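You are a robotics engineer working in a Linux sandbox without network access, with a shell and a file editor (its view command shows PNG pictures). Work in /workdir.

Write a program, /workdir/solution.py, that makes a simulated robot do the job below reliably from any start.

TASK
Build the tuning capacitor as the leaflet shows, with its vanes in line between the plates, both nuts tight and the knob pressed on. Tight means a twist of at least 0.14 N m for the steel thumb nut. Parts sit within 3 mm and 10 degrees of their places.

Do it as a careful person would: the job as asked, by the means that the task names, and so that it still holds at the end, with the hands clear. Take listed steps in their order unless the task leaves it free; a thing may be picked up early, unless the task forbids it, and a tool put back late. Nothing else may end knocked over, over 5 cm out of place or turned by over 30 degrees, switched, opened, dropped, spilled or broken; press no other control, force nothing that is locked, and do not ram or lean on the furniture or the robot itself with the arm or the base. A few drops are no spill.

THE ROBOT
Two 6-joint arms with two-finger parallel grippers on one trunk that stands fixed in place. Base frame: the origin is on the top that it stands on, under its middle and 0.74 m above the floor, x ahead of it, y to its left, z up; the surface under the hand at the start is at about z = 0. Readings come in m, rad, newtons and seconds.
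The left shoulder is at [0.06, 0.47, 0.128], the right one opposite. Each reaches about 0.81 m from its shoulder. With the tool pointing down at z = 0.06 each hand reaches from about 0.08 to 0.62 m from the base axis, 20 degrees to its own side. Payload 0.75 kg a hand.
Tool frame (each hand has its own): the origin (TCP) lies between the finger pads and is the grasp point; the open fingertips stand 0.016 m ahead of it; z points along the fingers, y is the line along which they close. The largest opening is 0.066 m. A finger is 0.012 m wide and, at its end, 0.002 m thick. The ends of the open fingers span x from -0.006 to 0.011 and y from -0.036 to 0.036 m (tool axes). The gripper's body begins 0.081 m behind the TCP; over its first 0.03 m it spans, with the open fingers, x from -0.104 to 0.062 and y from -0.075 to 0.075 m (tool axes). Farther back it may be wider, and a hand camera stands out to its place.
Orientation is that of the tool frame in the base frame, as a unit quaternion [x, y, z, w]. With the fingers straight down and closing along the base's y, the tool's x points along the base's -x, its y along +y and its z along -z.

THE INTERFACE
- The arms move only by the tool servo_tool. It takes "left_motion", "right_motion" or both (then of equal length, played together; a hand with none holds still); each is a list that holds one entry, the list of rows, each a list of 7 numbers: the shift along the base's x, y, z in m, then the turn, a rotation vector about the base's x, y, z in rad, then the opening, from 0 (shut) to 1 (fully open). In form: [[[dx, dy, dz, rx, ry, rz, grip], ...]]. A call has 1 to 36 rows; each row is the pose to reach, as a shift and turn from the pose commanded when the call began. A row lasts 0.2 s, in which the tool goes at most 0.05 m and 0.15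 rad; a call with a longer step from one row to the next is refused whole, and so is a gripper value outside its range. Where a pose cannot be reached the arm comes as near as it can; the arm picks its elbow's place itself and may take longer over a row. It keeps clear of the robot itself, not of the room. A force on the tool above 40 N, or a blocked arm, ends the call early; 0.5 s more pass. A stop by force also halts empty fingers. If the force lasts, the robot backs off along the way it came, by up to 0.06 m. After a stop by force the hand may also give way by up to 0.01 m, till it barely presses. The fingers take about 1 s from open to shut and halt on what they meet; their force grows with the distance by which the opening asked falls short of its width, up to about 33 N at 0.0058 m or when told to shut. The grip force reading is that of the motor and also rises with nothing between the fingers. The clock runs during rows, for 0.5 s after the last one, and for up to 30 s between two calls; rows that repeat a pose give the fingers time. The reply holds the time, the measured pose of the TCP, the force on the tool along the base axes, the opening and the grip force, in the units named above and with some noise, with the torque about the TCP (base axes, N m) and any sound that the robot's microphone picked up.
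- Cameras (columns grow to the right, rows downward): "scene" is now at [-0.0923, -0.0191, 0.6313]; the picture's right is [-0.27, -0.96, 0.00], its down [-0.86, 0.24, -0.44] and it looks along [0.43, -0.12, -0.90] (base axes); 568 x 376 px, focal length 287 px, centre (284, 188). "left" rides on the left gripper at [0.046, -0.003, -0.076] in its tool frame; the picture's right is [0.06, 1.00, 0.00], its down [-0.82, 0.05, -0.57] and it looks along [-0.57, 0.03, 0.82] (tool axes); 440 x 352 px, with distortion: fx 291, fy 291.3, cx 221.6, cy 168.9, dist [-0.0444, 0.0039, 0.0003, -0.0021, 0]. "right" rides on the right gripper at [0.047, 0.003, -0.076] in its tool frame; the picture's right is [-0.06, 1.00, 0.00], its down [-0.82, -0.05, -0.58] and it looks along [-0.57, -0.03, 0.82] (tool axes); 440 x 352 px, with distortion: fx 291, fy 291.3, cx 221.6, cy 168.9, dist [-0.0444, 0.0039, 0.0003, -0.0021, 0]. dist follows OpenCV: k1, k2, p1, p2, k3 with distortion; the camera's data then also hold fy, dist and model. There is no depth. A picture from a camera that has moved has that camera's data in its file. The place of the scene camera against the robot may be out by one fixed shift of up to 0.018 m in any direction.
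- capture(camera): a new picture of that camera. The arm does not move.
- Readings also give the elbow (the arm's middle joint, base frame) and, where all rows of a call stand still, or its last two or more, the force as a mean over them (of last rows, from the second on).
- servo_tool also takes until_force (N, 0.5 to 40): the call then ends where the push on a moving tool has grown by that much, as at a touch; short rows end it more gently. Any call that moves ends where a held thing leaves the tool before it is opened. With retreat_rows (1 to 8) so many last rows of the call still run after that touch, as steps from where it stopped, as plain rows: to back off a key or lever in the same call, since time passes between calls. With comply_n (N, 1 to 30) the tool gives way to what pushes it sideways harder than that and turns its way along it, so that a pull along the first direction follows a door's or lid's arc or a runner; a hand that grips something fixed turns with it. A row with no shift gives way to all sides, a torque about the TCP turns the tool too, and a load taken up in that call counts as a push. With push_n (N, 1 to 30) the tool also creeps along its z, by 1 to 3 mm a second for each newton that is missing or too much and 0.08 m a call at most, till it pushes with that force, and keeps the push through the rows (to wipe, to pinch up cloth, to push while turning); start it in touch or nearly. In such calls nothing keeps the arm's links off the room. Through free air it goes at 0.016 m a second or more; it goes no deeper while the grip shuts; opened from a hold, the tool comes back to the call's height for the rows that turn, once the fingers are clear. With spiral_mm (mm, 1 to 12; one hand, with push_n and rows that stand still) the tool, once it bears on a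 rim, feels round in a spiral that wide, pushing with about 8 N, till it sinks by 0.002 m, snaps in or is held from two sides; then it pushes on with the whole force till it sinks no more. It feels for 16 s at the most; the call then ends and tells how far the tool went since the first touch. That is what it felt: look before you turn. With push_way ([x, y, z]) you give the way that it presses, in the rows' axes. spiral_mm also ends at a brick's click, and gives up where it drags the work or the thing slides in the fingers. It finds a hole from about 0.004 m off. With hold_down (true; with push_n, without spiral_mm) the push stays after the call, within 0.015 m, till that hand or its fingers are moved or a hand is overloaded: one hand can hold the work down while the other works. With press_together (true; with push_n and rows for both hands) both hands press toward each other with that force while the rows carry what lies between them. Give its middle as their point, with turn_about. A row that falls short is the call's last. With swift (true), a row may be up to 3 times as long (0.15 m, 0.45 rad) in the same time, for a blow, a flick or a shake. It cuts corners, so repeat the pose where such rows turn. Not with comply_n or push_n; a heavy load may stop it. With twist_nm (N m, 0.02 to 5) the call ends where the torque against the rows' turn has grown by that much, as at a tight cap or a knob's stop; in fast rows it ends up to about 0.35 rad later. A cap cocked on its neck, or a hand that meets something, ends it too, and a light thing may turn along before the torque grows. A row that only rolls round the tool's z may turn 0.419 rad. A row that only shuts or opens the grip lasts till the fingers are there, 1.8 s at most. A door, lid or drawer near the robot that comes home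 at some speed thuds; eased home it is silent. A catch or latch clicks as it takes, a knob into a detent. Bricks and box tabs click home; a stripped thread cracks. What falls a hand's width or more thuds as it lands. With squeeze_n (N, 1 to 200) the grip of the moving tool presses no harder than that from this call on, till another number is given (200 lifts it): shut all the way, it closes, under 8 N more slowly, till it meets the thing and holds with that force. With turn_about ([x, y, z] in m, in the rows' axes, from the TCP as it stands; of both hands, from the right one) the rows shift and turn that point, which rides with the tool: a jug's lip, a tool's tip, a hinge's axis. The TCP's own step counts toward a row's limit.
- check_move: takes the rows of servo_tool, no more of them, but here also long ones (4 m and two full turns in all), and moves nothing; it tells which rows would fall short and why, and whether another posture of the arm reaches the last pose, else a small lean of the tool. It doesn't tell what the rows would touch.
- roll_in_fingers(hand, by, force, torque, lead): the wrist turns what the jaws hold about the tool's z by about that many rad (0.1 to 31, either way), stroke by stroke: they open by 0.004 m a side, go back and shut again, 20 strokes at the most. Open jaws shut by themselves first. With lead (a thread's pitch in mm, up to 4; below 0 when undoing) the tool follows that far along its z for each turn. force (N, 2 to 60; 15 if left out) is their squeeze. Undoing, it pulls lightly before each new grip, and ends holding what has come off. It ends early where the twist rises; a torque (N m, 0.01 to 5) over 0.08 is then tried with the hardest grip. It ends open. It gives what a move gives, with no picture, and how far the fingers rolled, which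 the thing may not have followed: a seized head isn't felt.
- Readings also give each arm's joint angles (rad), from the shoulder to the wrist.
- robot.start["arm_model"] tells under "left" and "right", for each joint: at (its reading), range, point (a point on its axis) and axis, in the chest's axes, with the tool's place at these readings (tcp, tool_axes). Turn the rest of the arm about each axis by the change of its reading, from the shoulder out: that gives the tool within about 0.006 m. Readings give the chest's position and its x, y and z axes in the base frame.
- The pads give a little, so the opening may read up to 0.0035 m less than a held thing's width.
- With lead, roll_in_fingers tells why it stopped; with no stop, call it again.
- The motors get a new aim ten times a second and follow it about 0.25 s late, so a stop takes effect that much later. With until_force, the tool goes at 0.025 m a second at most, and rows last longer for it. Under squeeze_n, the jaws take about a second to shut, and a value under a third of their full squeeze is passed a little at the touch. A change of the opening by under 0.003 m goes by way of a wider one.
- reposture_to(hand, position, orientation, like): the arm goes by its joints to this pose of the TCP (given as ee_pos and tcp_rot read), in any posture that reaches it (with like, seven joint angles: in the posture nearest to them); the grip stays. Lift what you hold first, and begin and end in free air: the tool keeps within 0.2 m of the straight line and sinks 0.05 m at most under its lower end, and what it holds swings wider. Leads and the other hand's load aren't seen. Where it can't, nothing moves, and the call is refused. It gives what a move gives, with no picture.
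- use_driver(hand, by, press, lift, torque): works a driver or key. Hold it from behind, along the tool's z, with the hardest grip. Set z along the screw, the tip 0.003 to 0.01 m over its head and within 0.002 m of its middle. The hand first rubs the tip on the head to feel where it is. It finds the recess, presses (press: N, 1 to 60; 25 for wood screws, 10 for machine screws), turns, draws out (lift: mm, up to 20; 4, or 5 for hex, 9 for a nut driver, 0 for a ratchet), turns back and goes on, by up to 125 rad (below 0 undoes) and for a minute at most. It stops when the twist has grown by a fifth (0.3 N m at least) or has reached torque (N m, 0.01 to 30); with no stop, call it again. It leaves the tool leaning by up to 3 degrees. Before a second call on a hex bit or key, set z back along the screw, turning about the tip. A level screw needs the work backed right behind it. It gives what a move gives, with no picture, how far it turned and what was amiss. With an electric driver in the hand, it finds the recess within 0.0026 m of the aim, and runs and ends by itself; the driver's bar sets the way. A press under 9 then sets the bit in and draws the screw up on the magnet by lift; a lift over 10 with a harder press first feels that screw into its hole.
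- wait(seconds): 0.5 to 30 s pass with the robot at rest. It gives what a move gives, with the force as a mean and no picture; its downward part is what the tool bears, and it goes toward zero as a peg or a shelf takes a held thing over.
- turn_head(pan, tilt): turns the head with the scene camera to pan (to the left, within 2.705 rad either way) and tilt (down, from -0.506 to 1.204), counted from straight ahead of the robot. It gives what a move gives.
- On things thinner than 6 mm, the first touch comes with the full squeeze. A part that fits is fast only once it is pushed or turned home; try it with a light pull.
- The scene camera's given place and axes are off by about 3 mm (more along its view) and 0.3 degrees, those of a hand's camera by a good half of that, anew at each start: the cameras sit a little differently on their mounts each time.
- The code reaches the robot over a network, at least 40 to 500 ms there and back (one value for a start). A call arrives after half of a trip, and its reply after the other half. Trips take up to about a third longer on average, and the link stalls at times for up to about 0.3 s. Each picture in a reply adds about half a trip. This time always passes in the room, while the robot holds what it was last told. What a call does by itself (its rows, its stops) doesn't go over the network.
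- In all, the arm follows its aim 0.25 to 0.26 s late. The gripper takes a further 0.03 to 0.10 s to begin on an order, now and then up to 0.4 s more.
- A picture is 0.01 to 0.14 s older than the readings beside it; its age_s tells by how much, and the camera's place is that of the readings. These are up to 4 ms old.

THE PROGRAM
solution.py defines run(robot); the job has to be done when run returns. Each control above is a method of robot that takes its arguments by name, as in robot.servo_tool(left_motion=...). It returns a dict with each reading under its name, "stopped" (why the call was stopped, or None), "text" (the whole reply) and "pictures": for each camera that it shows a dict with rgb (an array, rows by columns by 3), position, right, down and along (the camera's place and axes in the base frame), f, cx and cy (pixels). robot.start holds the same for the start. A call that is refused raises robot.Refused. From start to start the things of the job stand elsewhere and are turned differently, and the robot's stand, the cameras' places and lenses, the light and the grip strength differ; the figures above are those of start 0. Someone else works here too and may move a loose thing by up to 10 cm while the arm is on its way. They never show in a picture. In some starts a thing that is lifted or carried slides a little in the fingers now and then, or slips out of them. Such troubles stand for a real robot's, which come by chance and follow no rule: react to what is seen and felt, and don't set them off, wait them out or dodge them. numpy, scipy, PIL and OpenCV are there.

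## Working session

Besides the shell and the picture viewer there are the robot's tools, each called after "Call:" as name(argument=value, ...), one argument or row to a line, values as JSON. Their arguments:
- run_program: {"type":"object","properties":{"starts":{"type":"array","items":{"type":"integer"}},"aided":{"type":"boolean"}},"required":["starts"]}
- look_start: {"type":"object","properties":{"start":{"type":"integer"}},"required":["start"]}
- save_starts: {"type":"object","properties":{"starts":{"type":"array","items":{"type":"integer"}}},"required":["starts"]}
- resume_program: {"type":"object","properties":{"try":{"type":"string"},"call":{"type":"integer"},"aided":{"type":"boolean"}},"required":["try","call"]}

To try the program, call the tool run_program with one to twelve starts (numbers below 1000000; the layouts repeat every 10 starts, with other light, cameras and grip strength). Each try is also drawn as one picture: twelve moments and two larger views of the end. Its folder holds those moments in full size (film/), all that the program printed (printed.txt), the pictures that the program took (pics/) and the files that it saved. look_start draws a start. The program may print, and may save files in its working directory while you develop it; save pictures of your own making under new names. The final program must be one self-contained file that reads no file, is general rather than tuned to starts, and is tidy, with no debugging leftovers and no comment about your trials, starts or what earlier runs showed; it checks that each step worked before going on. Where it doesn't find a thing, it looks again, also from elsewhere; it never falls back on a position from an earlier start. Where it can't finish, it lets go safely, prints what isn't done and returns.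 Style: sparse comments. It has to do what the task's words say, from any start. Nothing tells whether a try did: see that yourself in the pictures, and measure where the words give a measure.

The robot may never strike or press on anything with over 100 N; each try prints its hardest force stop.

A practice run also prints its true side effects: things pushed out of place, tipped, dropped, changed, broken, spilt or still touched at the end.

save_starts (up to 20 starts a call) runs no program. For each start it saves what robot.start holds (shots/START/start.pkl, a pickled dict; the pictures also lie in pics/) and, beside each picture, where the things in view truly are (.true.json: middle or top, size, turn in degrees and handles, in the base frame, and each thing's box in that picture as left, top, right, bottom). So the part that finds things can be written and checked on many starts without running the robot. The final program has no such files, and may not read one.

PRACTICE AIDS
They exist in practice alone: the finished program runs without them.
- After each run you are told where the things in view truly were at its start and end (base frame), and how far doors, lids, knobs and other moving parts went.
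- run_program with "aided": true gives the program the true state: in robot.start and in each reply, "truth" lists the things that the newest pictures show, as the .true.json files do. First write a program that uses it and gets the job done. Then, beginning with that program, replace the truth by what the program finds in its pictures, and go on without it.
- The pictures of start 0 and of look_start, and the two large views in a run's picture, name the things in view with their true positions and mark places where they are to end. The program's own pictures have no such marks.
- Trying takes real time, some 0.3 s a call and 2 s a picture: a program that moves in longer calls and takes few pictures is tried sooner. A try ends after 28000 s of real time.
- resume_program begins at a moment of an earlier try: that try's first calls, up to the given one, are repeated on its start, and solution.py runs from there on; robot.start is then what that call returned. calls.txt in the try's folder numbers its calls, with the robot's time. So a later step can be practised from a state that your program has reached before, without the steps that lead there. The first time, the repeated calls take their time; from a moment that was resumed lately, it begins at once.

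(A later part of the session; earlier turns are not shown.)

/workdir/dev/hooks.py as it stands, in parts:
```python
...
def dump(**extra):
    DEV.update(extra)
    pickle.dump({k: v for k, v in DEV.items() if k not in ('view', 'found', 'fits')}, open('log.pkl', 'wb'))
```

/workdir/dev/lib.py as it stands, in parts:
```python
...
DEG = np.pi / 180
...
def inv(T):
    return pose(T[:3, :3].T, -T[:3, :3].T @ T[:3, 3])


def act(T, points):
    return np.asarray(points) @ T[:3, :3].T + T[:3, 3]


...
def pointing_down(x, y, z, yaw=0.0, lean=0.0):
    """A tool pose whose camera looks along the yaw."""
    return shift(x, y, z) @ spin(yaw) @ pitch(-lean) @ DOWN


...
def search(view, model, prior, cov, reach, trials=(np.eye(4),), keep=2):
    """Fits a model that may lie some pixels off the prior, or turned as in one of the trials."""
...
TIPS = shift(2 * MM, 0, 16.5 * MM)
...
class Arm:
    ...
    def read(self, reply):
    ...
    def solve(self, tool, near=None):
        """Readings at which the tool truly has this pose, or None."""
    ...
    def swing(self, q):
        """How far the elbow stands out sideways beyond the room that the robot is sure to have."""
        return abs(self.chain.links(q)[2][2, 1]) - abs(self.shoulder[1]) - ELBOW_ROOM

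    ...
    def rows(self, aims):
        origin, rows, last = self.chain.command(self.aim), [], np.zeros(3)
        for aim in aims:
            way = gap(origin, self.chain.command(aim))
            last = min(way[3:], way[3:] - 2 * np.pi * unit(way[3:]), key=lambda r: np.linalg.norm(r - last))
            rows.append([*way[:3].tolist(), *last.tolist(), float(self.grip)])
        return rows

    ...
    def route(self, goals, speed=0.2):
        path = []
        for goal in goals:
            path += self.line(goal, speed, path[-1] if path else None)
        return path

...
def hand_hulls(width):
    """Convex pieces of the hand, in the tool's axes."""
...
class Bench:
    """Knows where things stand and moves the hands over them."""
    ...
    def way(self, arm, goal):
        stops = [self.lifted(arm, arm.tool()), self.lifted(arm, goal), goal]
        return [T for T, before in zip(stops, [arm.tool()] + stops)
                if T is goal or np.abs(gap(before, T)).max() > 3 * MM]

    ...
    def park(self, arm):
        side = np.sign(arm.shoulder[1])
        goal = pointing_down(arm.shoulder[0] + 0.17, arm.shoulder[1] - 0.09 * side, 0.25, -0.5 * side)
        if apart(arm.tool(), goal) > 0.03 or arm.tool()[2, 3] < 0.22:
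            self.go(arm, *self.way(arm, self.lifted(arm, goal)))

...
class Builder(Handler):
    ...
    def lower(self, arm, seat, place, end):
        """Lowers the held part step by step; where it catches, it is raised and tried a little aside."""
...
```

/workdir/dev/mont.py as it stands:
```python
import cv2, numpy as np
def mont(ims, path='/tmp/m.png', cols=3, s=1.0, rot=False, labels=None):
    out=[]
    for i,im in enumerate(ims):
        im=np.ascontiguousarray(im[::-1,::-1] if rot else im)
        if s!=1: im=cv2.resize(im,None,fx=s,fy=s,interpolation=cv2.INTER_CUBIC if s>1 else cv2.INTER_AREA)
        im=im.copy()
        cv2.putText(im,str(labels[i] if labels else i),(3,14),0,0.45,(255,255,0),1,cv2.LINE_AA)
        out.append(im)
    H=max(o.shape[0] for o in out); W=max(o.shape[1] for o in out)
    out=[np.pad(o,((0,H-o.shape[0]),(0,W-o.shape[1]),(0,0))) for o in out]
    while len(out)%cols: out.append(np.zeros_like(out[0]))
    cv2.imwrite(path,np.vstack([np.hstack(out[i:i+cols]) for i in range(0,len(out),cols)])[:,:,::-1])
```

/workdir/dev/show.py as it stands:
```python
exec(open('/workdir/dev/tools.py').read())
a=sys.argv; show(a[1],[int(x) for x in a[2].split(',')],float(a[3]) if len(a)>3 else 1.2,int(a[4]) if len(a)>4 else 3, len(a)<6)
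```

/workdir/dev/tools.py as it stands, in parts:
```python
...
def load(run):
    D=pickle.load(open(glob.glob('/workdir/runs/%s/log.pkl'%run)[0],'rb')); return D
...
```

View /tmp/m.png

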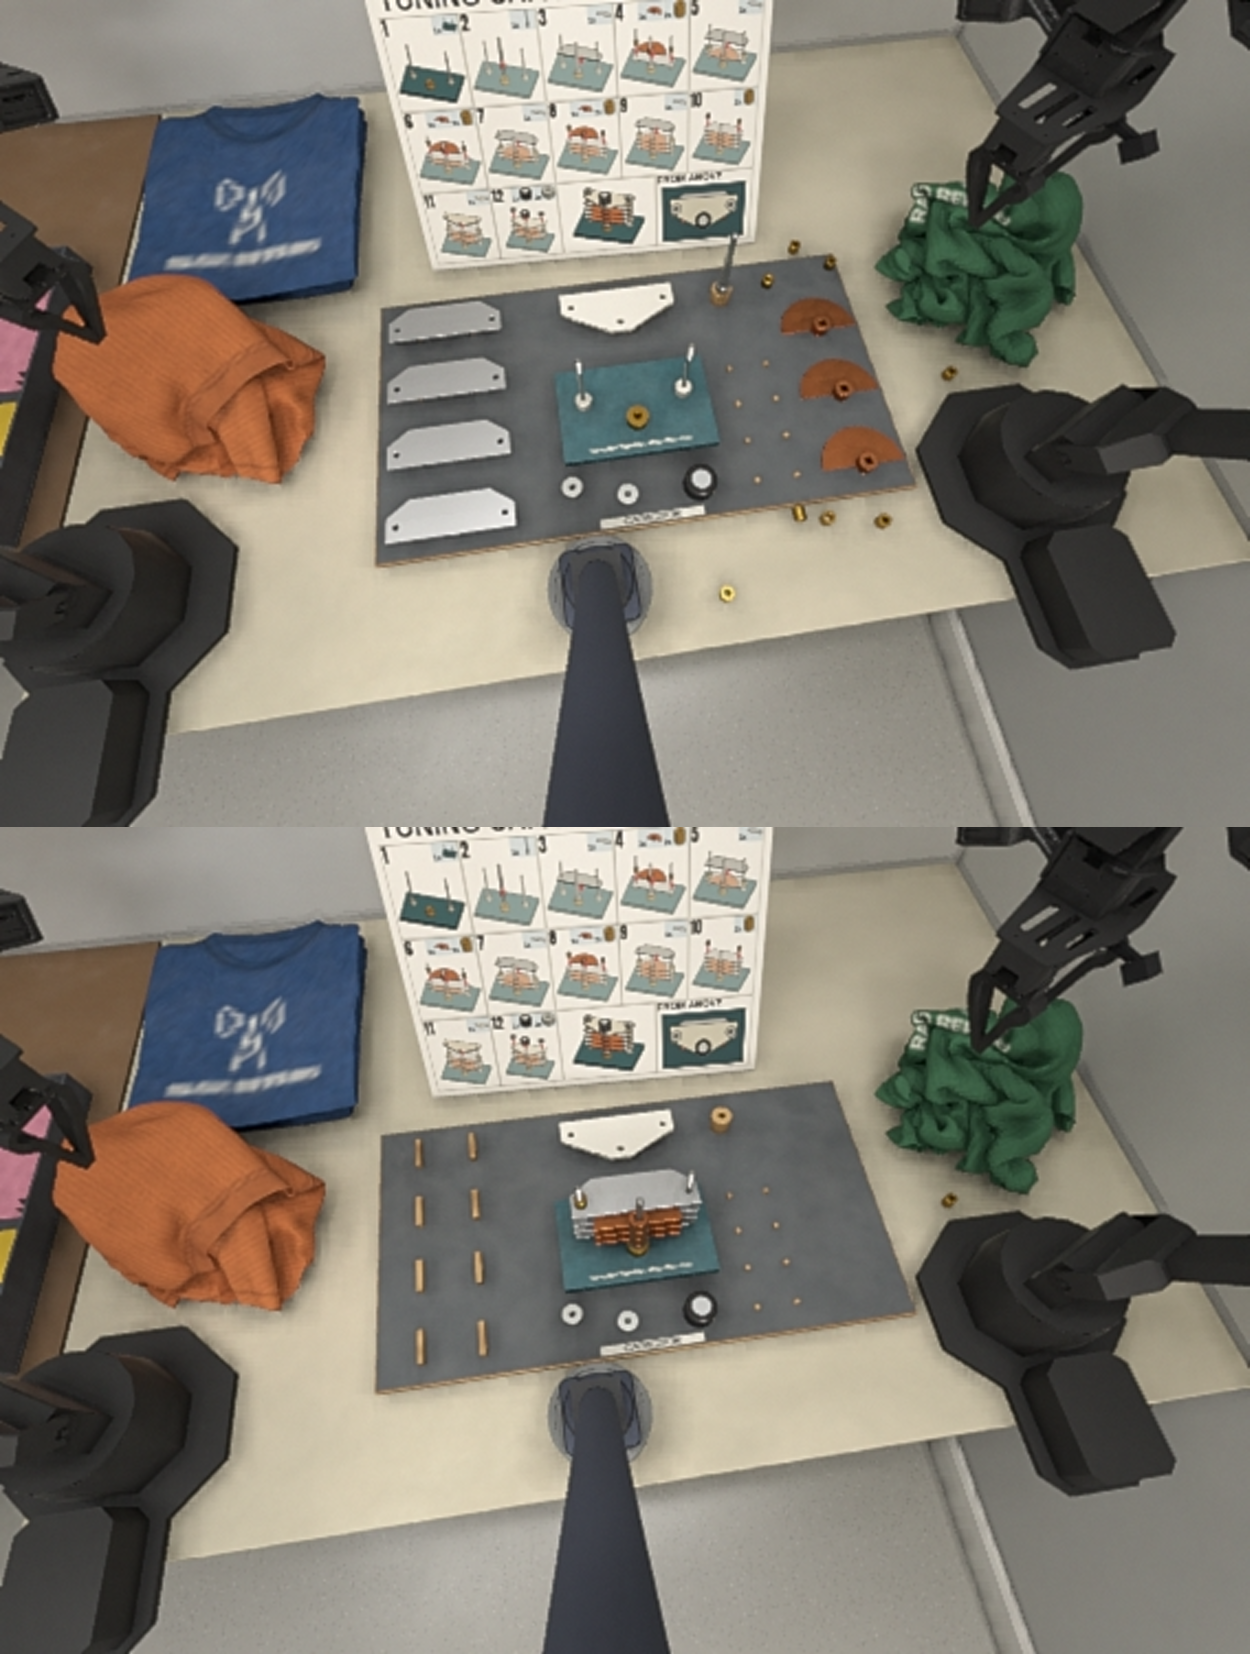

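```bash
cd /workdir && grep -E 'grasp |approach|RELAY|relayed' runs/011_start4/printed.txt | cut -c1-200 | tail -14; grep -n 'check' runs/011_start4/printed.txt | wc -l; cat dev/dry.py
```

```text
[107 230s]   approach v32 left [327.5  144.03  19.02] ('plate', np.float32(1.0), array([330.  , 144.68,  18.4 ]), 0)
[157 290s]   approach v46 right [  85.36 -301.34    8.98] ('vane', np.float32(0.85), array([  84.21, -300.66,    9.28]), 0)
[206 350s]   approach v59 right [ 335.98 -254.83    9.  ] ('sleeve', np.float32(0.9), array([ 334.7 , -254.57,    8.37]), 0)
[257 414s]   approach v74 right [ 352.15 -340.55    9.  ] ('sleeve', np.float32(0.81), array([ 349.87, -340.63,    8.14]), 0)
[301 473s]   approach v86 left [183.32 145.68  18.83] ('plate', np.float32(1.0), array([183.7 , 146.5 ,  19.08]), -26)
[312 487s]   RELAY left plate lean 0
[339 562s]   approach v96 left [181.74 147.28  18.99] ('plate', np.float32(1.0), array([183.27, 147.82,  19.26]), -26)
[350 575s]   RELAY left plate lean 0
[376 643s]   approach v106 left [181.51 148.7   18.98] ('plate', np.float32(1.0), array([183.26, 149.36,  18.92]), -26)
[387 657s]   RELAY left plate lean 0
[413 729s]   approach v116 left [181.05 148.77  18.95] ('plate', np.float32(0.99), array([182.88, 149.53,  19.49]), -26)
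[424 743s]   RELAY left plate lean 0
[452 819s]   approach v126 left [180.74 149.29  19.2 ] ('plate', np.float32(1.0), array([182.43, 149.83,  19.01]), -26)
[463 833s]   RELAY left plate lean 0
2
# planning-only dry run: ideal arms, vision answers from truth
exec(open('/workdir/dev/tools.py').read())
import json,time
N=int(sys.argv[1]); st=pickle.load(open('shots/%d/start.pkl'%N,'rb'))
things=json.load(open('shots/%d/pics/000_scene.true.json'%N))['things']
class R:
    start=st
    class Refused(Exception): pass
    def capture(s,camera): return st
    def turn_head(s,**k): pass
TIME=[0]; WORST=[0]
def follow(self,path,grip=None,rest=0,contact=False,**o):
    if grip is not None: self.width=grip
    self.push=5
    for q in path: WORST[0]=max(WORST[0],self.swing(q))
    if len(path): self.q=self.aim=path[-1]
    TIME[0]+=0.2*(len(path)+rest+1)+0.9
    return True
Arm.follow=follow; Arm.can=lambda s,p:True
def jaws(self,w,**o):
    self.width=w if w else CUR[0].width-1.5e-3; TIME[0]+=2
Arm.jaws=jaws
def look(self):
    v=View(st['pictures'][self.side]); v.arm,v.width,v.q=self,self.width,self.q; v.T=self.camera(); v.img[:]=100; TIME[0]+=.6
    for hull in Fingers(self.width).hulls(): v.hide(act(self.hand,hull),3)
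    return v
Arm.look=look
def roll(self,angle,*a,**k):
    stop='twist_nm' in k and np.random.rand()<.3; self.q=self.q+[0,0,0,0,0,angle*self.chain.handed*(.5 if stop else 1)]; self.twist=.05 if 'twist_nm' in k else .4; return not stop
Arm.roll=roll; Arm.bear=lambda s,f:True
h=Builder(R()); CUR=[None]
rgb,f,c,dist,T,foot,board=pickle.load(open('/tmp/plans.pkl','rb'))[N]
h.calibration=Calibration(h.arms,foot)
v=View(dict(rgb=rgb,f=f[0],fy=f[1],cx=c[0]+.5,cy=c[1]+.5,dist=dist,right=T[:3,0],down=T[:3,1],along=T[:3,2],position=T[:3,3])); h.plan_view=v; h.eye=v.T
h.find_furniture(v); h.survey(v); off=shift(*(foot[:2,3]-[.191,-.064]))
search=lambda view,model,prior,cov,*a,**k: Fit(prior,cov,.9,60,0)
fit=search
Calibration.update=lambda self,view,model,**k: (search(view,model,inv(view.T)@self.foot,np.eye(6)),True)[1]
C=spread(1,1,1,1); L=h.items
things+=json.load(open('shots/%d/pics/000_scene.true.json'%(N+10)))['things']
for t in things:
    if 'sleeve' in t['name']:
        x,y,z=t['centre']; T=off@shift(x,y,.009*(z>.012))@spin(t['yaw']*DEG+np.pi/2)
        i=min((i for i in L if i.kind.upright is SLEEVE),key=lambda i:apart(i.T,T))
        if apart(i.T,T)<.02:
            i.T=T
            if t['tilt']>45: i.kind=LYING[SLEEVE]
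for i in L:
    if i.kind in (PLATE,END_PLATE): i.T=shift(*i.T[:2,3],.019)@spin(yaw_of(i.T))
h.items=L; h.homes=[Item(i.kind,i.T) for i in L]
_ap=Handler.approach
def ap(self,arm,item,grip):
    Finder.sighted=lambda s,v,k,c,r:[item]
    return _ap(self,arm,item,grip)
Handler.approach=ap
Finder.survey=lambda s,v=None: print('   SURVEY')
Finder.seek=lambda s,k,p: print('   SEEK')
_g=Handler.grasp
def g(self,arm,item,grip):
    T=item.T@grip; print('   grasp',arm.side,item.kind.name,item.T[:3,3]*1e3,'lean',round(lean_of(T)/DEG),'q',arm.joints(T),'clear %.1f'%(1e3*self.room(item).clearance(T,self.opening(item.kind)))); return _g(self,arm,item,grip)
Handler.grasp=g
_sd=Handler.set_down
def sd(self,arm,tool): print('   set down',tool[:3,3]*1e3,arm.joints(tool)); _sd(self,arm,tool)
Handler.set_down=sd
_h=Builder.hover
def hv(self,arm,seat):
    r=_h(self,arm,seat); T=self.holding_at(arm,*r); print('   put end %.1f'%(r[1]*1e3),'q',arm.joints(T),'clear %.1f'%(1e3*self.room().clearance(T,seat.kind.width+.006))); return r
Builder.hover=hv
for a in h.arms: a.reply=st
ANG=iter([.1,.03,.01,0,0,0,0]); Builder.vane_angle=lambda s,v:(fit(v,VANE.model,np.eye(4),C),next(ANG))[1]
if os.environ.get('HOOKS'):
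    os.chdir('/tmp')
    exec(open('/workdir/dev/hooks.py').read()); _keep(v,None)
    checkpoint(h); s0=DEV['states'][0]; s0['plan_rec']=DEV['views'][0]; restore(R(),pickle.loads(pickle.dumps(s0)))
for a in h.arms: h.park(a)
WORST[0]=0
if len(sys.argv)>2: h.todo=eval(sys.argv[2])
while h.todo:
    seat=h.todo[0]; CUR[0]=seat.kind; t=time.time(); t0=TIME[0]
    arm=h.install(seat); print(seat.kind.name,'cpu %.1f sim %d'%(time.time()-t,TIME[0]-t0))
    h.todo.pop(0)
h.line_up(arm,seat); h.withdraw(); print('DONE sim',TIME[0],'worst swing',WORST[0])
```

```bash
cd /workdir && cat dev/build.py; cat > dev/probe_body.py <<'E'
import pickle
def run(robot):
    b = Bench(robot); arm = b.arms[1]
    b.park(b.arms[0]); b.park(arm)
    out = []
    for head in (15, 60, 110):
        for r in (0.09, 0.105, 0.12, 0.135, 0.15, 0.17, 0.2):
            for lean in (0, 20, -20, 35, -35):
                for z in (0.004, 0.07, 0.155):
                    p = arm.shoulder[:2] + r * np.array([np.cos(head * DEG), np.sin(head * DEG)])
                    qs = []
                    for rel in np.arange(-165, 166, 15):
                        T = pointing_down(*p, z, (head + rel) * DEG, lean * DEG) @ inv(TIPS)
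                        q = arm.solve(T)
                        if q is not None: qs.append((rel, q))
                    if not qs: continue
                    if qs[0][1][5] < qs[-1][1][5]: qs = qs[::-1]
                    pre = [arm.q + t * (qs[0][1] - arm.q) * [1, 0, 0, 0, 0, 1] for t in (.33, .66, 1)]
                    pre += [pre[-1] + t * (qs[0][1] - pre[-1]) for t in (.5,)]
                    try: text = robot.check_move(right_motion=[arm.rows(pre + [q for _, q in qs])])['text']
                    except robot.Refused as e: text = 'REF ' + str(e)
                    out.append(dict(head=head, r=r, lean=lean, z=z, qs=qs, text=text))
    pickle.dump(out, open('probe.pkl', 'wb')); print(len(out), out[0]['text'], out[40]['text'])
E
python3 dev/build.py dev/probe_body.py
```

```text
import sys,glob
src=''.join(open(f).read() for f in sorted(glob.glob('/workdir/src/*.py')))
open('/workdir/dev/lib.py','w').write(src)
open('/workdir/solution.py','w').write(src+''.join('\n\n'+open(f).read() for f in sys.argv[1:]))
```

Call:
run_program(
  starts=[24],
)

```text
start 24: the program ran to its end; ended at 63 s after 317 calls; force stops 0; side effects: none; picture: runs/014_start24/film.png
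truly, at the start (base frame, m): square shaft middle [0.329, -0.192, 0.068], turned -90.0 degrees; fixed plate middle [0.099, 0.144, 0.02], turned -90.0 degrees; brass sleeve middle [0.187, -0.439, 0.007], turned -146.0 degrees; brass sleeve middle [0.049, -0.219, 0.007], turned -91.0 degrees; fixed plate middle [0.179, 0.144, 0.02], turned -90.0 degrees; brass sleeve middle [0.341, -0.255, 0.016], turned -33.0 degrees; brass sleeve middle [0.357, -0.341, 0.016], turned 109.0 degrees; fixed plate middle [0.259, 0.144, 0.02], turned -90.0 degrees; brass sleeve middle [0.396, -0.307, 0.007], turned 150.0 degrees; brass sleeve middle [0.028, -0.304, 0.007], turned 96.0 degrees; fixed plate middle [0.339, 0.144, 0.02], turned -90.0 degrees; brass sleeve middle [-0.02, -0.124, 0.007], turned -61.0 degrees; brass sleeve middle [0.04, -0.247, 0.007], turned 174.0 degrees; copper vane middle [0.109, -0.302, 0.017], turned -90.0 degrees; copper vane middle [0.197, -0.302, 0.017], turned -90.0 degrees; copper vane middle [0.285, -0.302, 0.017], turned -90.0 degrees
truly, at the end (base frame, m): square shaft middle [0.329, -0.192, 0.068], turned -90.0 degrees; fixed plate middle [0.099, 0.144, 0.02], turned -90.0 degrees; brass sleeve middle [0.187, -0.439, 0.007], turned -146.0 degrees; brass sleeve middle [0.049, -0.219, 0.007], turned -91.0 degrees; fixed plate middle [0.179, 0.144, 0.02], turned -90.0 degrees; brass sleeve middle [0.341, -0.255, 0.016], turned -33.0 degrees; brass sleeve middle [0.357, -0.341, 0.016], turned 109.0 degrees; fixed plate middle [0.259, 0.144, 0.02], turned -90.0 degrees; brass sleeve middle [0.396, -0.307, 0.007], turned 150.0 degrees; brass sleeve middle [0.028, -0.304, 0.007], turned 96.0 degrees; fixed plate middle [0.339, 0.144, 0.02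], turned -90.0 degrees; brass sleeve middle [-0.02, -0.124, 0.007], turned -61.0 degrees; brass sleeve middle [0.04, -0.247, 0.007], turned 174.0 degrees; copper vane middle [0.109, -0.302, 0.017], turned -90.0 degrees; copper vane middle [0.197, -0.302, 0.017], turned -90.0 degrees; copper vane middle [0.285, -0.302, 0.017], turned -90.0 degrees
315 right hand would fall short: row 5, 6, 7, 8, 9, 10, 11, 12, 13, 14, 15, 16, 17, 18, 19, 20, 21, 22, 23, 24, 25, 26, 27 (row 5: the arm would meet the robot's body; short by 0.077 m and 0.0 rad; no clear posture reaches the last pose from here) right hand would fall short: row 5, 6, 7, 8, 9, 10, 11, 12, 13, 14, 15, 16, 17, 18, 19, 20, 21, 22, 23, 24, 25 (row 5: the arm would meet the robot's body; short by 0.016 m and 0.052 rad; no clear posture reaches the last pose from here; it does with the tool turned by [-0.192, -0.14, 0.105] rad about the base axes)
```

```bash
cd /workdir && cat > /tmp/a.py <<'E'
exec(open('dev/tools.py').read())
import re
O=pickle.load(open('runs/014_start24/probe.pkl','rb'))
for o in O:
    if o['head']!=15 and not (o['r']==.135): continue
    m=re.search(r'short: row ([\d, ]+)',o['text']); bad=set(int(x) for x in m.group(1).replace(',',' ').split()) if m else set()
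    d={rel:('x' if k+5 in bad else '.') for k,(rel,q) in enumerate(o['qs'])}
    if o['r'] in (.09,.2): continue
    print(o['head'],'%.3f %3d %.3f'%(o['r'],o['lean'],o['z']),''.join(d.get(r,' ') for r in range(-165,166,15)),'PRE' if bad&{1,2,3,4} else '', 'REF' if 'REF' in o['text'] else '', 'body' if 'body' in o['text'] else o['text'][-60:] if bad else '')
E
python3 /tmp/a.py | awk '{print}' | head -120
```

```text
15 0.105   0 0.004 xxxxxxxxxxxxxxxxxxxxxxx   body
15 0.105   0 0.070 xxxxxxxxxxxxxxxxxxxxxxx   body
15 0.105   0 0.155 .......................   
15 0.105  20 0.004  xxxxxxxxxxxxxxxxxxxxx    body
15 0.105  20 0.070 xxxxxxxxxxxxxxxxxxxxxx    body
15 0.105  20 0.155 .......................   
15 0.105 -20 0.004 xxxxxxxxxxxxxxxxxxxxxxx   body
15 0.105 -20 0.070 xxxxxxxxxxxxxxxxxxxxxxx   body
15 0.105 -20 0.155 .......................   
15 0.105  35 0.004  xxxxxxxx     xxxxxxxx    body
15 0.105  35 0.070  xxxxxxxxxxxxxxxxxxxxx    body
15 0.105  35 0.155  .......xxxxxxxxxxxxxx    body
15 0.105 -35 0.004   xxxxxxxxxxxxxxxxxxx     body
15 0.105 -35 0.070 xxxxxxxxxxxxxxxxxxxxxxx   body
15 0.105 -35 0.155 xxxxxxxxxxxxxxxxxxxx..x   0.175 rad; another posture of the arm reaches the last pose)
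15 0.120   0 0.004 xxxxxxxxxxxxxxxxxxxxxxx   body
15 0.120   0 0.070 xxxxxxxxxxxxxxxxxxxxxxx   body
15 0.120   0 0.155 .......................   
15 0.120  20 0.004  xxxxxxxxxxxxxxxxxxxxx    body
15 0.120  20 0.070 xxxxxxxxxxxxxxxxxxxxxxx   body
15 0.120  20 0.155 .......................   
15 0.120 -20 0.004 xxxxxxxxxxxxxxxxxxxxxxx   body
15 0.120 -20 0.070 xxxxxxxxxxxxxxxxxxxxxxx   body
15 0.120 -20 0.155 .......................   
15 0.120  35 0.004  xxxxxxxx     xxxxxxxx    body
15 0.120  35 0.070  xxxxxxxxxxxxxxxxxxxxx    body
15 0.120  35 0.155  ...........xx.xxxxxxx    0.279 rad; another posture of the arm reaches the last pose)
15 0.120 -35 0.004   xxxxxxxxxxxxxxxxxxx     body
15 0.120 -35 0.070 xxxxxxxxxxxxxxxxxxxxxxx   body
15 0.120 -35 0.155 ......................x   body
15 0.135   0 0.004 xxxxxxxxxxxxxxxxxxxxxxx   body
15 0.135   0 0.070 .xxxxxxxxxxxxxxxxxxxxxx   body
15 0.135   0 0.155 .......................   
15 0.135  20 0.004  xxxxxxxxxxxxxxxxxxxxx    body
15 0.135  20 0.070 ..xxxxxxxxxxxxxxxxxxxxx   body
15 0.135  20 0.155 .......................   
15 0.135 -20 0.004 xxxxxxxxxxxxxxxxxxxxxxx   body
15 0.135 -20 0.070 xxxxxxxxxxxxxxxxxxxxxxx   body
15 0.135 -20 0.155 .......................   
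15 0.135  35 0.004  .xxxxxxxx   xxxxxxxxx    body
15 0.135  35 0.070  .xxxxxxxxxxxxxxxxxxxx    body
15 0.135  35 0.155  ...........xx........    0.297 rad; another posture of the arm reaches the last pose)
15 0.135 -35 0.004  xxxxxxxxxxxxxxxxxxxxx    body
15 0.135 -35 0.070 xxxxxxxxxxxxxxxxxxxxxxx   body
15 0.135 -35 0.155 .......................   
15 0.150   0 0.004 xxxxxxxxxxxxxxxxxxxxxxx   body
15 0.150   0 0.070 ...xxxxxxxxxxxxxxxxxxxx   body
15 0.150   0 0.155 .......................   
15 0.150  20 0.004  .xxxxxxxxxxxxxxxxxxxx    body
15 0.150  20 0.070 ....xxxxxxxxxxxxxxxxxxx   body
15 0.150  20 0.155 .......................   
15 0.150 -20 0.004 xxxxxxxxxxxxxxxxxxxxxxx   body
15 0.150 -20 0.070 x.xxxxxxxxxxxxxxxxxxxxx   body
15 0.150 -20 0.155 .......................   
15 0.150  35 0.004  ..xxxxxxx   xxxxxxxxx    body
15 0.150  35 0.070  ...xxxxxxxxxxxxxxxxxx    body
15 0.150  35 0.155 .......................   
15 0.150 -35 0.004  xxxxxxxxxxxxxxxxxxxxx    body
15 0.150 -35 0.070 xxxxxxxxxxxxxxxxxxxxxxx   body
15 0.150 -35 0.155 .......................   
15 0.170   0 0.004 ..xxxxxxxxxxxxxxxxxxxxx   body
15 0.170   0 0.070 .......................   
15 0.170   0 0.155 .......................   
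15 0.170  20 0.004 ....xxxxxxxxxxxxxxxxxxx   body
15 0.170  20 0.070 .......................   
15 0.170  20 0.155 .......................   
15 0.170 -20 0.004 xxxxxxxxxxxxxxxxxxxxxxx   body
15 0.170 -20 0.070 .......................   
15 0.170 -20 0.155 .......................   
15 0.170  35 0.004  ....xxxxx   xxxxxxxxx    body
15 0.170  35 0.070  .....................    
15 0.170  35 0.155 .......................   
15 0.170 -35 0.004  xxxxxxxxxxxxxxxxxxxxx    body
15 0.170 -35 0.070 xx....................x   body
15 0.170 -35 0.155 .......................   
60 0.135   0 0.004 xxxxxxxxxxxxxxxxxxxxxxx   body
60 0.135   0 0.070 ...xxxxxxxxxxxxxxxxxxxx   body
60 0.135   0 0.155 .......................   
60 0.135  20 0.004  .xxxxxxxxxxxxxxxxxxxx    body
60 0.135  20 0.070 ...xxxxxxxxxxxxxxxxxxxx   body
60 0.135  20 0.155 .......................   
60 0.135 -20 0.004 xxxxxxxxxxxxxxxxxxxxxxx   body
60 0.135 -20 0.070 xxxxxxxxxxxxxxxxxxxxxxx   body
60 0.135 -20 0.155 .......................   
60 0.135  35 0.004  ..xxxxxxx   xxxxxxxxx    body
60 0.135  35 0.070  ..xxxxxxxxxxxxxxxxxxx    body
60 0.135  35 0.155  ...........x.........    0.279 rad; another posture of the arm reaches the last pose)
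60 0.135 -35 0.004  xxxxxxxxxxxxxxxxxxxxx    body
60 0.135 -35 0.070 xxxxxxxxxxxxxxxxxxxxxxx   body
60 0.135 -35 0.155 .......................   
110 0.135   0 0.004 xxxxxxxxxxxxxxxxxxxxxxx   body
110 0.135   0 0.070 ..xxxxxxxxxxxxxxxxxxxxx   body
110 0.135   0 0.155 .......................   
110 0.135  20 0.004  .xxxxxxxxxxxxxxxxxxxx    body
110 0.135  20 0.070 ..xxxxxxxxxxxxxxxxxxxxx   body
110 0.135  20 0.155 .......................   
110 0.135 -20 0.004 xxxxxxxxxxxxxxxxxxxxxxx   body
110 0.135 -20 0.070 xxxxxxxxxxxxxxxxxxxxxxx   body
110 0.135 -20 0.155 .......................   
110 0.135  35 0.004  ..xxxxxx    xxxxxxxxx    body
110 0.135  35 0.070  .xxxxxxx xxxxxxxxxxxx    body
110 0.135  35 0.155  ........ ..xx........    0.279 rad; another posture of the arm reaches the last pose)
110 0.135 -35 0.004  xxxxxxxxxxxxxxxxxxx      body
110 0.135 -35 0.070 xxxxxxxxxxxxxxxxxxxx      body
110 0.135 -35 0.155 ....................      
```

```bash
cd /workdir && cat > dev/probe_body.py <<'E'
import pickle
def run(robot):
    b = Bench(robot); arm = b.arms[1]
    b.park(b.arms[0]); b.park(arm)
    out = []
    for head, r in ((14, .1), (14, .115), (14, .13), (14, .145), (14, .16), (14, .18), (14, .2), (80, .13), (80, .16)):
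            for lean in (0, 20, 35, 50, -20, -35):
                    p = arm.shoulder[:2] + r * np.array([np.cos(head * DEG), np.sin(head * DEG)])
                    for rel in np.arange(-180, 166, 15):
                        T = pointing_down(*p, 0.004, (head + rel) * DEG, lean * DEG) @ inv(TIPS)
                        q = arm.solve(T); text = 'IK'; path = None
                        if q is not None:
                            try:
                                path = arm.route(b.way(arm, T))
                                picks = np.linspace(0, len(path) - 1, min(len(path), 30)).round().astype(int)
                                path = [path[i] for i in picks]
                                text = robot.check_move(right_motion=[arm.rows(path)])['text']
                            except (robot.Refused, Trouble) as e: text = 'REF ' + str(e)
                        out.append(dict(head=head, r=r, lean=lean, rel=rel, q=q, text=text, path=path, T=T, swing=None if q is None else arm.swing(q)))
    pickle.dump(out, open('probe.pkl', 'wb')); print(len(out))
E
python3 dev/build.py dev/probe_body.py
```

```text
(no output)
```

Call:
run_program(
  starts=[24],
)

```text
start 24: the program ran to its end; ended at 215 s after 1090 calls; force stops 0; side effects: none; picture: runs/015_start24/film.png
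truly, at the start (base frame, m): square shaft middle [0.329, -0.192, 0.068], turned -90.0 degrees; fixed plate middle [0.099, 0.144, 0.02], turned -90.0 degrees; brass sleeve middle [0.187, -0.439, 0.007], turned -146.0 degrees; brass sleeve middle [0.049, -0.219, 0.007], turned -91.0 degrees; fixed plate middle [0.179, 0.144, 0.02], turned -90.0 degrees; brass sleeve middle [0.341, -0.255, 0.016], turned -33.0 degrees; brass sleeve middle [0.357, -0.341, 0.016], turned 109.0 degrees; fixed plate middle [0.259, 0.144, 0.02], turned -90.0 degrees; brass sleeve middle [0.396, -0.307, 0.007], turned 150.0 degrees; brass sleeve middle [0.028, -0.304, 0.007], turned 96.0 degrees; fixed plate middle [0.339, 0.144, 0.02], turned -90.0 degrees; brass sleeve middle [-0.02, -0.124, 0.007], turned -61.0 degrees; brass sleeve middle [0.04, -0.247, 0.007], turned 174.0 degrees; copper vane middle [0.109, -0.302, 0.017], turned -90.0 degrees; copper vane middle [0.197, -0.302, 0.017], turned -90.0 degrees; copper vane middle [0.285, -0.302, 0.017], turned -90.0 degrees
truly, at the end (base frame, m): square shaft middle [0.329, -0.192, 0.068], turned -90.0 degrees; fixed plate middle [0.099, 0.144, 0.02], turned -90.0 degrees; brass sleeve middle [0.187, -0.439, 0.007], turned -146.0 degrees; brass sleeve middle [0.049, -0.219, 0.007], turned -91.0 degrees; fixed plate middle [0.179, 0.144, 0.02], turned -90.0 degrees; brass sleeve middle [0.341, -0.255, 0.016], turned -33.0 degrees; brass sleeve middle [0.357, -0.341, 0.016], turned 109.0 degrees; fixed plate middle [0.259, 0.144, 0.02], turned -90.0 degrees; brass sleeve middle [0.396, -0.307, 0.007], turned 150.0 degrees; brass sleeve middle [0.028, -0.304, 0.007], turned 96.0 degrees; fixed plate middle [0.339, 0.144, 0.02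], turned -90.0 degrees; brass sleeve middle [-0.02, -0.124, 0.007], turned -61.0 degrees; brass sleeve middle [0.04, -0.247, 0.007], turned 174.0 degrees; copper vane middle [0.109, -0.302, 0.017], turned -90.0 degrees; copper vane middle [0.197, -0.302, 0.017], turned -90.0 degrees; copper vane middle [0.285, -0.302, 0.017], turned -90.0 degrees
1296
```

```bash
cd /workdir; cat > /tmp/a.py <<'E'
exec(open('dev/tools.py').read())
import re,itertools
O=pickle.load(open('runs/015_start24/probe.pkl','rb'))
def ch(o):
    t=o['text']
    if t=='IK': return ' '
    if 'REF' in t: return 'R'
    if 'short' not in t: return '.' if o['swing']<0 else 's'
    return 'x' if 'body' in t else '?'
for k,g in itertools.groupby(O,key=lambda o:(o['head'],o['r'],o['lean'])):
    print('%d %.3f %3d'%k,''.join(map(ch,g)))
E
python3 /tmp/a.py
```

```text
14 0.100   0  xxxxxxxxxxxxxxxxxxxxxxx
14 0.100  20   xxxxxxxxxx xxxxxxxxxx 
14 0.100  35   xxxxxxxx     xxxxxxxx 
14 0.100  50     xxxxxxx   xxxxxxx   
14 0.100 -20  xxxxxxxxxxxxxxxxxxxxxxx
14 0.100 -35    xxxxxxxxxxxxxxxxxxx  
14 0.115   0  xxxxxxxxxxxxxxxxxxxxxxx
14 0.115  20   xxxxxxxxxxxxxxxxxxxxx 
14 0.115  35   xxxxxxxx     xxxxxxxx 
14 0.115  50    xxxxxxxx   xxxxxxxx  
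14 0.115 -20  xxxxxxxxxxxxxxxxxxxxxxx
14 0.115 -35    xxxxxxxxxxxxxxxxxxx  
14 0.130   0  xxxxxxxxxxxxxxxxxxxxxxx
14 0.130  20   xxxxxxxxxxxxxxxxxxxxx 
14 0.130  35   xxxxxxxxx   xxxxxxxx. 
14 0.130  50    xxxxxxx     xxxxxxx  
14 0.130 -20  xxxxxxxxxx...xxxxxxxxxx
14 0.130 -35    xxxxxxx....xxxxxxxx  
14 0.145   0  xxxxxxxxxx..xxxxxxxxxxx
14 0.145  20   .xxxxxxxxxxxxxxxxxxx. 
14 0.145  35   ..xxxxxxx   xxxxxxx.. 
14 0.145  50    .xxxxxx     xxxxx..  
14 0.145 -20  xxxxxxxxx.....xxxxxxxxx
14 0.145 -35   xxxxxxx.......xxxxxxx 
14 0.160   0  .xxxxxxxx....xxxxxxxx..
14 0.160  20  ...xxxxxxxxxxxxxxxx... 
14 0.160  35   ...xxxxxx   xxxxx.... 
14 0.160  50   ...xxxxxx   xxxxx.... 
14 0.160 -20  xxxxxxx........xxxxxxxx
14 0.160 -35   xxxxx..........xxxxxx 
14 0.180   0  .......................
14 0.180  20  ......xxxxxxxxxx.......
14 0.180  35   .....xxxxx xxxxx..... 
14 0.180  50   .....xxxx   xxxx..... 
14 0.180 -20  xxxxx.............xxxxx
14 0.180 -35   xxxx.............xxxx 
14 0.200   0  .......................
14 0.200  20  ..........x ...........
14 0.200  35   ......xxx   xxx...... 
14 0.200  50   .....xxxx   xxx...... 
14 0.200 -20  xx...................xx
14 0.200 -35   xxx...............xxx 
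80 0.130   0  xxxxxxxxxxxxxxxxxxxxxxx
80 0.130  20   xxxxxxxxxRRxxxxxxxxxx 
80 0.130  35   .xxxxxxxx   xxxxxxxx. 
80 0.130  50    xxxxxxx     xxxxxxx  
80 0.130 -20  xxxxxxxxxx...xxxxxxxxxR
80 0.130 -35    xxxxxxx....xxxxxxxx  
80 0.160   0  .xxxxxxxx.....xxxxxxx..
80 0.160  20  ...xxxxxxxxRxxxxxxx... 
80 0.160  35   ...xxxxxx   xxxxx.... 
80 0.160  50   ....xxxxx   xxxxx.... 
80 0.160 -20  xxxxxx.........xxxxxxxx
80 0.160 -35   xxxxx..........xxxxxx 
```

```bash
cd /workdir && cat > /tmp/a.py <<'E'
exec(open('dev/tools.py').read())
import re,itertools
O=[o for o in pickle.load(open('runs/015_start24/probe.pkl','rb')) if o['q'] is not None and 'REF' not in o['text']]
S=np.array([.06,-.47])
H=hand_hulls(.066)
ok=np.array(['short' not in o['text'] for o in O])
def dist(o,P): 
    P=act(o['T'],P); return np.linalg.norm(P[:,:2]-S,axis=1).min()
def dense(h):
    return np.vstack([a+(b-a)*t for a in h for b in h for t in (0,.25,.5)])
best=[]
for name,P in dict(rail=dense(H[2]),cam=dense(H[3]),body=dense(H[4]),motor=dense(H[5]),railcam=np.vstack([dense(H[2]),dense(H[3])]),rcb=np.vstack([dense(H[2]),dense(H[3]),dense(H[4])]),corners=np.vstack(H[:5]),all=np.vstack(H)).items():
    d=np.array([dist(o,P) for o in O])
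    print(name,'min d of ok %.3f'%d[ok].min(),'max d of bad %.3f'%d[~ok].max(), 'hist', [(round(t,3),int(ok[(d>t)&(d<=t+.01)].sum()),int((~ok)[(d>t)&(d<=t+.01)].sum())) for t in np.arange(.06,.14,.01)].__repr__().replace('np.float64',''))
import json
for t in json.load(open('shots/4/pics/000_scene.true.json'))['things']:
    if 'shirt' in t['name'].lower(): print({k:t[k] for k in t if k!='box'})
L=load('013_start24'); print(L['moves'][-1]['q'],L['moves'][-1]['side'])
E
python3 /tmp/a.py; grep seek runs/013_start24/printed.txt | tail -4;  python3 dev/show.py 013_start24 207 2.5 1; python3 dev/events.py 013 20 21 22 23 25 27 28 29 30 31
```

```text
rail min d of ok 0.093 max d of bad 0.151 hist [((0.06), 0, 98), ((0.07), 0, 91), ((0.08), 0, 81), ((0.09), 12, 72), ((0.1), 30, 48), ((0.11), 27, 29), ((0.12), 48, 24), ((0.13), 30, 11), ((0.14), 42, 9)]
cam min d of ok 0.085 max d of bad 0.192 hist [((0.06), 0, 19), ((0.07), 0, 53), ((0.08), 2, 45), ((0.09), 0, 58), ((0.1), 16, 96), ((0.11), 5, 73), ((0.12), 9, 83), ((0.13), 22, 77), ((0.14), 17, 65)]
body min d of ok 0.094 max d of bad 0.157 hist [((0.06), 0, 68), ((0.07), 0, 93), ((0.08), 0, 73), ((0.09), 3, 78), ((0.1), 4, 95), ((0.11), 11, 78), ((0.12), 15, 76), ((0.13), 36, 40), ((0.14), 44, 9)]
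motor min d of ok 0.038 max d of bad 0.214 hist [((0.06), 4, 64), ((0.07), 2, 54), ((0.08), 14, 49), ((0.09), 5, 85), ((0.1), 12, 73), ((0.11), 14, 44), ((0.12), 13, 71), ((0.13), 15, 43), ((0.14), 23, 43)]
railcam min d of ok 0.085 max d of bad 0.145 hist [((0.06), 0, 99), ((0.07), 0, 105), ((0.08), 2, 81), ((0.09), 12, 66), ((0.1), 46, 45), ((0.11), 28, 26), ((0.12), 54, 17), ((0.13), 31, 5), ((0.14), 47, 5)]
rcb min d of ok 0.085 max d of bad 0.145 hist [((0.06), 0, 92), ((0.07), 0, 104), ((0.08), 2, 74), ((0.09), 15, 63), ((0.1), 45, 38), ((0.11), 30, 24), ((0.12), 50, 17), ((0.13), 34, 3), ((0.14), 44, 5)]
corners min d of ok 0.085 max d of bad 0.116 hist [((0.06), 0, 101), ((0.07), 0, 109), ((0.08), 2, 85), ((0.09), 15, 71), ((0.1), 45, 40), ((0.11), 54, 11), ((0.12), 54, 0), ((0.13), 42, 0), ((0.14), 38, 0)]
all min d of ok 0.038 max d of bad 0.116 hist [((0.06), 4, 97), ((0.07), 2, 103), ((0.08), 16, 82), ((0.09), 20, 55), ((0.1), 49, 28), ((0.11), 49, 10), ((0.12), 54, 0), ((0.13), 34, 0), ((0.14), 30, 0)]
[ 0.47 -0.57  2.01  0.06  1.67  0.01] left
[1532 1346s] NOTE seek sleeve [  16.72 -393.03]
    yield self.seek(kind, place)
    say('NOTE seek', kind.name, place * 1e3); return f(self, kind, place)
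  File "solution.py", line 1238, in seek
== 20
  17 nut    [861 1633s] NOTE tighten True friction 0.045 twist 0.340
  18 nut    [990 1951s] NOTE tighten True friction 0.060 twist 0.310
  19 knob   [1031 2023s] !! servo_tool None ['heard: snap']
  20 line   [1041 2037s] NOTE VANES v275 1.00 n63 -5.3
  20 line   [1041 2037s] NOTE regrip [0. 0. 0. 0. 0. 0.]
  20 line   [1048 2050s] NOTE VANES v277 0.33 n6 None
  20 line   [1053 2062s] NOTE VANES v278 0.95 n64 0.1
  20 line   BUILT
== 21
  15 sleeve [683 895s] approach v205 right [ 396.75 -327.98 0. ] ('lying sleeve', (0.81), ([ 397.04, -326.49, -0.6 ]), -173)
  15 sleeve [695 909s] RELAY right lying sleeve lean 0
  15 sleeve [709 930s] approach v210 right [ 282.26 -196.93 9. ] ('lying sleeve', (0.74), ([ 282.72, -198.98, 9.08]), 73)
  15 sleeve [714 939s] refine v211 0.45 n56 [ 282.71 -198.81 11.27] 
  15 sleeve [720 945s] held v213 1.00 w13.5 by [-2. -0. 7. -2. 2. 4.]
  15 sleeve [721 948s] RELAY right lying sleeve lean -22
  17 nut    [845 1113s] held v245 0.81 w19.4 by [ 0. 0. -3. -2. 34. -1.]
  17 nut    [936 1302s] NOTE tighten True friction 0.040 twist 0.310
  18 nut    [1065 1553s] NOTE tighten True friction 0.040 twist 0.220
  19 knob   [1102 1602s] !! servo_tool None ['heard: snap']
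  20 line   [1112 1613s] NOTE VANES v287 0.95 n64 -0.5
  20 line   BUILT
== 22
  15 sleeve [685 956s] held v212 0.86 w13.0 by [-0. 0. 2. 4. 90. -0.]
  17 nut    [856 1256s] NOTE tighten True friction 0.060 twist 0.270
  18 nut    [980 1504s] NOTE tighten True friction 0.065 twist 0.310
  19 knob   [1019 1557s] !! servo_tool None ['heard: snap']
  20 line   [1029 1568s] NOTE VANES v272 0.98 n63 -0.6
  20 line   BUILT
== 23
  0 shaft   [52 114s] cal v19 True 0.83 n372 cost 8.6 top moved [-0.08 0.71 -0.09] NOTE foot by [ 1.31 0.45 0.1 -0.13 -0.16 2.14]
  2 vane    [155 239s] !! servo_tool stopped in row 8 (right hand): the held thing left the tool; the commanded pose is now the measured one []
  2 vane    the vane slipped out of the fingers
  2 vane    [159 246s] NOTE seek vane [ 94.47 -295.02]
  8 sleeve  [440 619s] refine v133 0.00 n70 [ 110.19 -209.64 8.09] 
  8 sleeve  [440 619s] NOTE grasp failed
  17 nut    [918 1340s] NOTE tighten True friction 0.040 twist 0.360
  18 nut    [1053 1599s] NOTE tighten True friction 0.055 twist 0.260
  19 knob   [1094 1653s] !! servo_tool None ['heard: snap']
  20 line   [1104 1664s] NOTE VANES v285 1.00 n64 -0.6
  20 line   BUILT
== 25
  3 sleeve  [201 298s] held v61 0.95 w12.4 by [ 0. -0. -3. -2. -51. -0.]
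  15 sleeve [692 891s] approach v206 right [ 45.11 -268.8 0. ] ('lying sleeve', (0.72), ([ 45.69, -268.52, -0.68]), -1)
  15 sleeve [705 907s] RELAY right lying sleeve lean -22
  17 nut    [917 1244s] NOTE tighten True friction 0.040 twist 0.270
  18 nut    [1065 1496s] NOTE tighten True friction 0.045 twist 0.260
  19 knob   [1103 1541s] !! servo_tool None ['heard: snap']
  20 line   [1113 1551s] NOTE VANES v280 0.97 n64 -0.3
  20 line   BUILT
== 27
  12 sleeve [561 739s] held v172 0.59 w12.8 by [ -4. 0. -1. -5. -62. 0.]
  14 sleeve [632 838s] approach v192 right [401.73 -38.01 0. ] ('lying sleeve', (0.96), ([399.7 , -36.6 , -0.38]), -169)
  14 sleeve [648 859s] RELAY right lying sleeve lean -22
  17 nut    [921 1288s] NOTE tighten False friction 0.040 twist 0.100
  17 nut    [971 1348s] NOTE tighten True friction 0.040 twist 0.310
  18 nut    [1111 1600s] NOTE tighten True friction 0.040 twist 0.220
  19 knob   [1150 1651s] !! servo_tool None ['heard: snap']
  20 line   [1160 1662s] NOTE VANES v278 1.00 n63 -2.1
  20 line   BUILT
== 28
  17 nut    [888 1265s] NOTE tighten True friction 0.040 twist 0.290
  18 nut    [1017 1511s] NOTE tighten True friction 0.050 twist 0.240
  19 knob   [1059 1565s] !! servo_tool None ['heard: snap']
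  20 line   [1069 1576s] NOTE VANES v276 1.00 n63 -0.8
  20 line   BUILT
== 29
  17 nut    [851 1227s] NOTE tighten False friction 0.050 twist 0.160
  17 nut    [880 1266s] NOTE tighten True friction 0.050 twist 0.320
  18 nut    [1002 1524s] NOTE tighten True friction 0.040 twist 0.240
  19 knob   [1039 1574s] !! servo_tool None ['heard: snap']
  20 line   [1049 1585s] NOTE VANES v271 1.00 n64 -1.5
  20 line   BUILT
== 30
  7 sleeve  [372 672s] held v113 0.68 w12.7 by [ -1. -0. 3. -11. 55. -1.]
  17 nut    [891 1618s] NOTE tighten True friction 0.065 twist 0.270
  18 nut    [1017 1916s] NOTE tighten False friction 0.055 twist 0.140
  18 nut    [1035 1947s] NOTE tighten True friction 0.055 twist 0.270
  19 knob   [1074 2016s] !! servo_tool None ['heard: snap']
  20 line   [1084 2030s] NOTE VANES v275 0.97 n64 -0.9
  20 line   BUILT
== 31
  4 sleeve  [213 368s] refine v68 0.00 n70 [ 308.68 -234.11 7.94] b
  4 sleeve  [213 368s] NOTE grasp failed
  6 vane    [334 575s] !! servo_tool stopped in row 9 (right hand): the held thing left the tool; the commanded pose is now the measured one []
  6 vane    the vane slipped out of the fingers
  6 vane    [338 581s] NOTE seek vane [ 185.73 -299.46]
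  7 sleeve  [394 685s] approach v121 left [185.79 170.53 9. ] None
  15 sleeve [748 1241s] approach v222 right [ 402.52 -329.11 0. ] ('lying sleeve', (0.88), ([ 396.5 , -327.29, -0.74]), -172)
  15 sleeve [760 1258s] RELAY right lying sleeve lean 0
  15 sleeve [774 1280s] approach v227 right [ 344.37 -256.93 9. ] ('lying sleeve', (0.77), ([ 345.62, -257.11, 8.32]), 149)
  15 sleeve [786 1298s] RELAY right lying sleeve lean -35
  17 nut    [982 1695s] NOTE tighten True friction 0.040 twist 0.330
  18 nut    [1108 1965s] NOTE tighten True friction 0.040 twist 0.370
  19 knob   [1151 2030s] !! servo_tool None ['heard: snap']
  20 line   [1161 2043s] NOTE VANES v299 0.98 n64 -0.7
  20 line   BUILT
```

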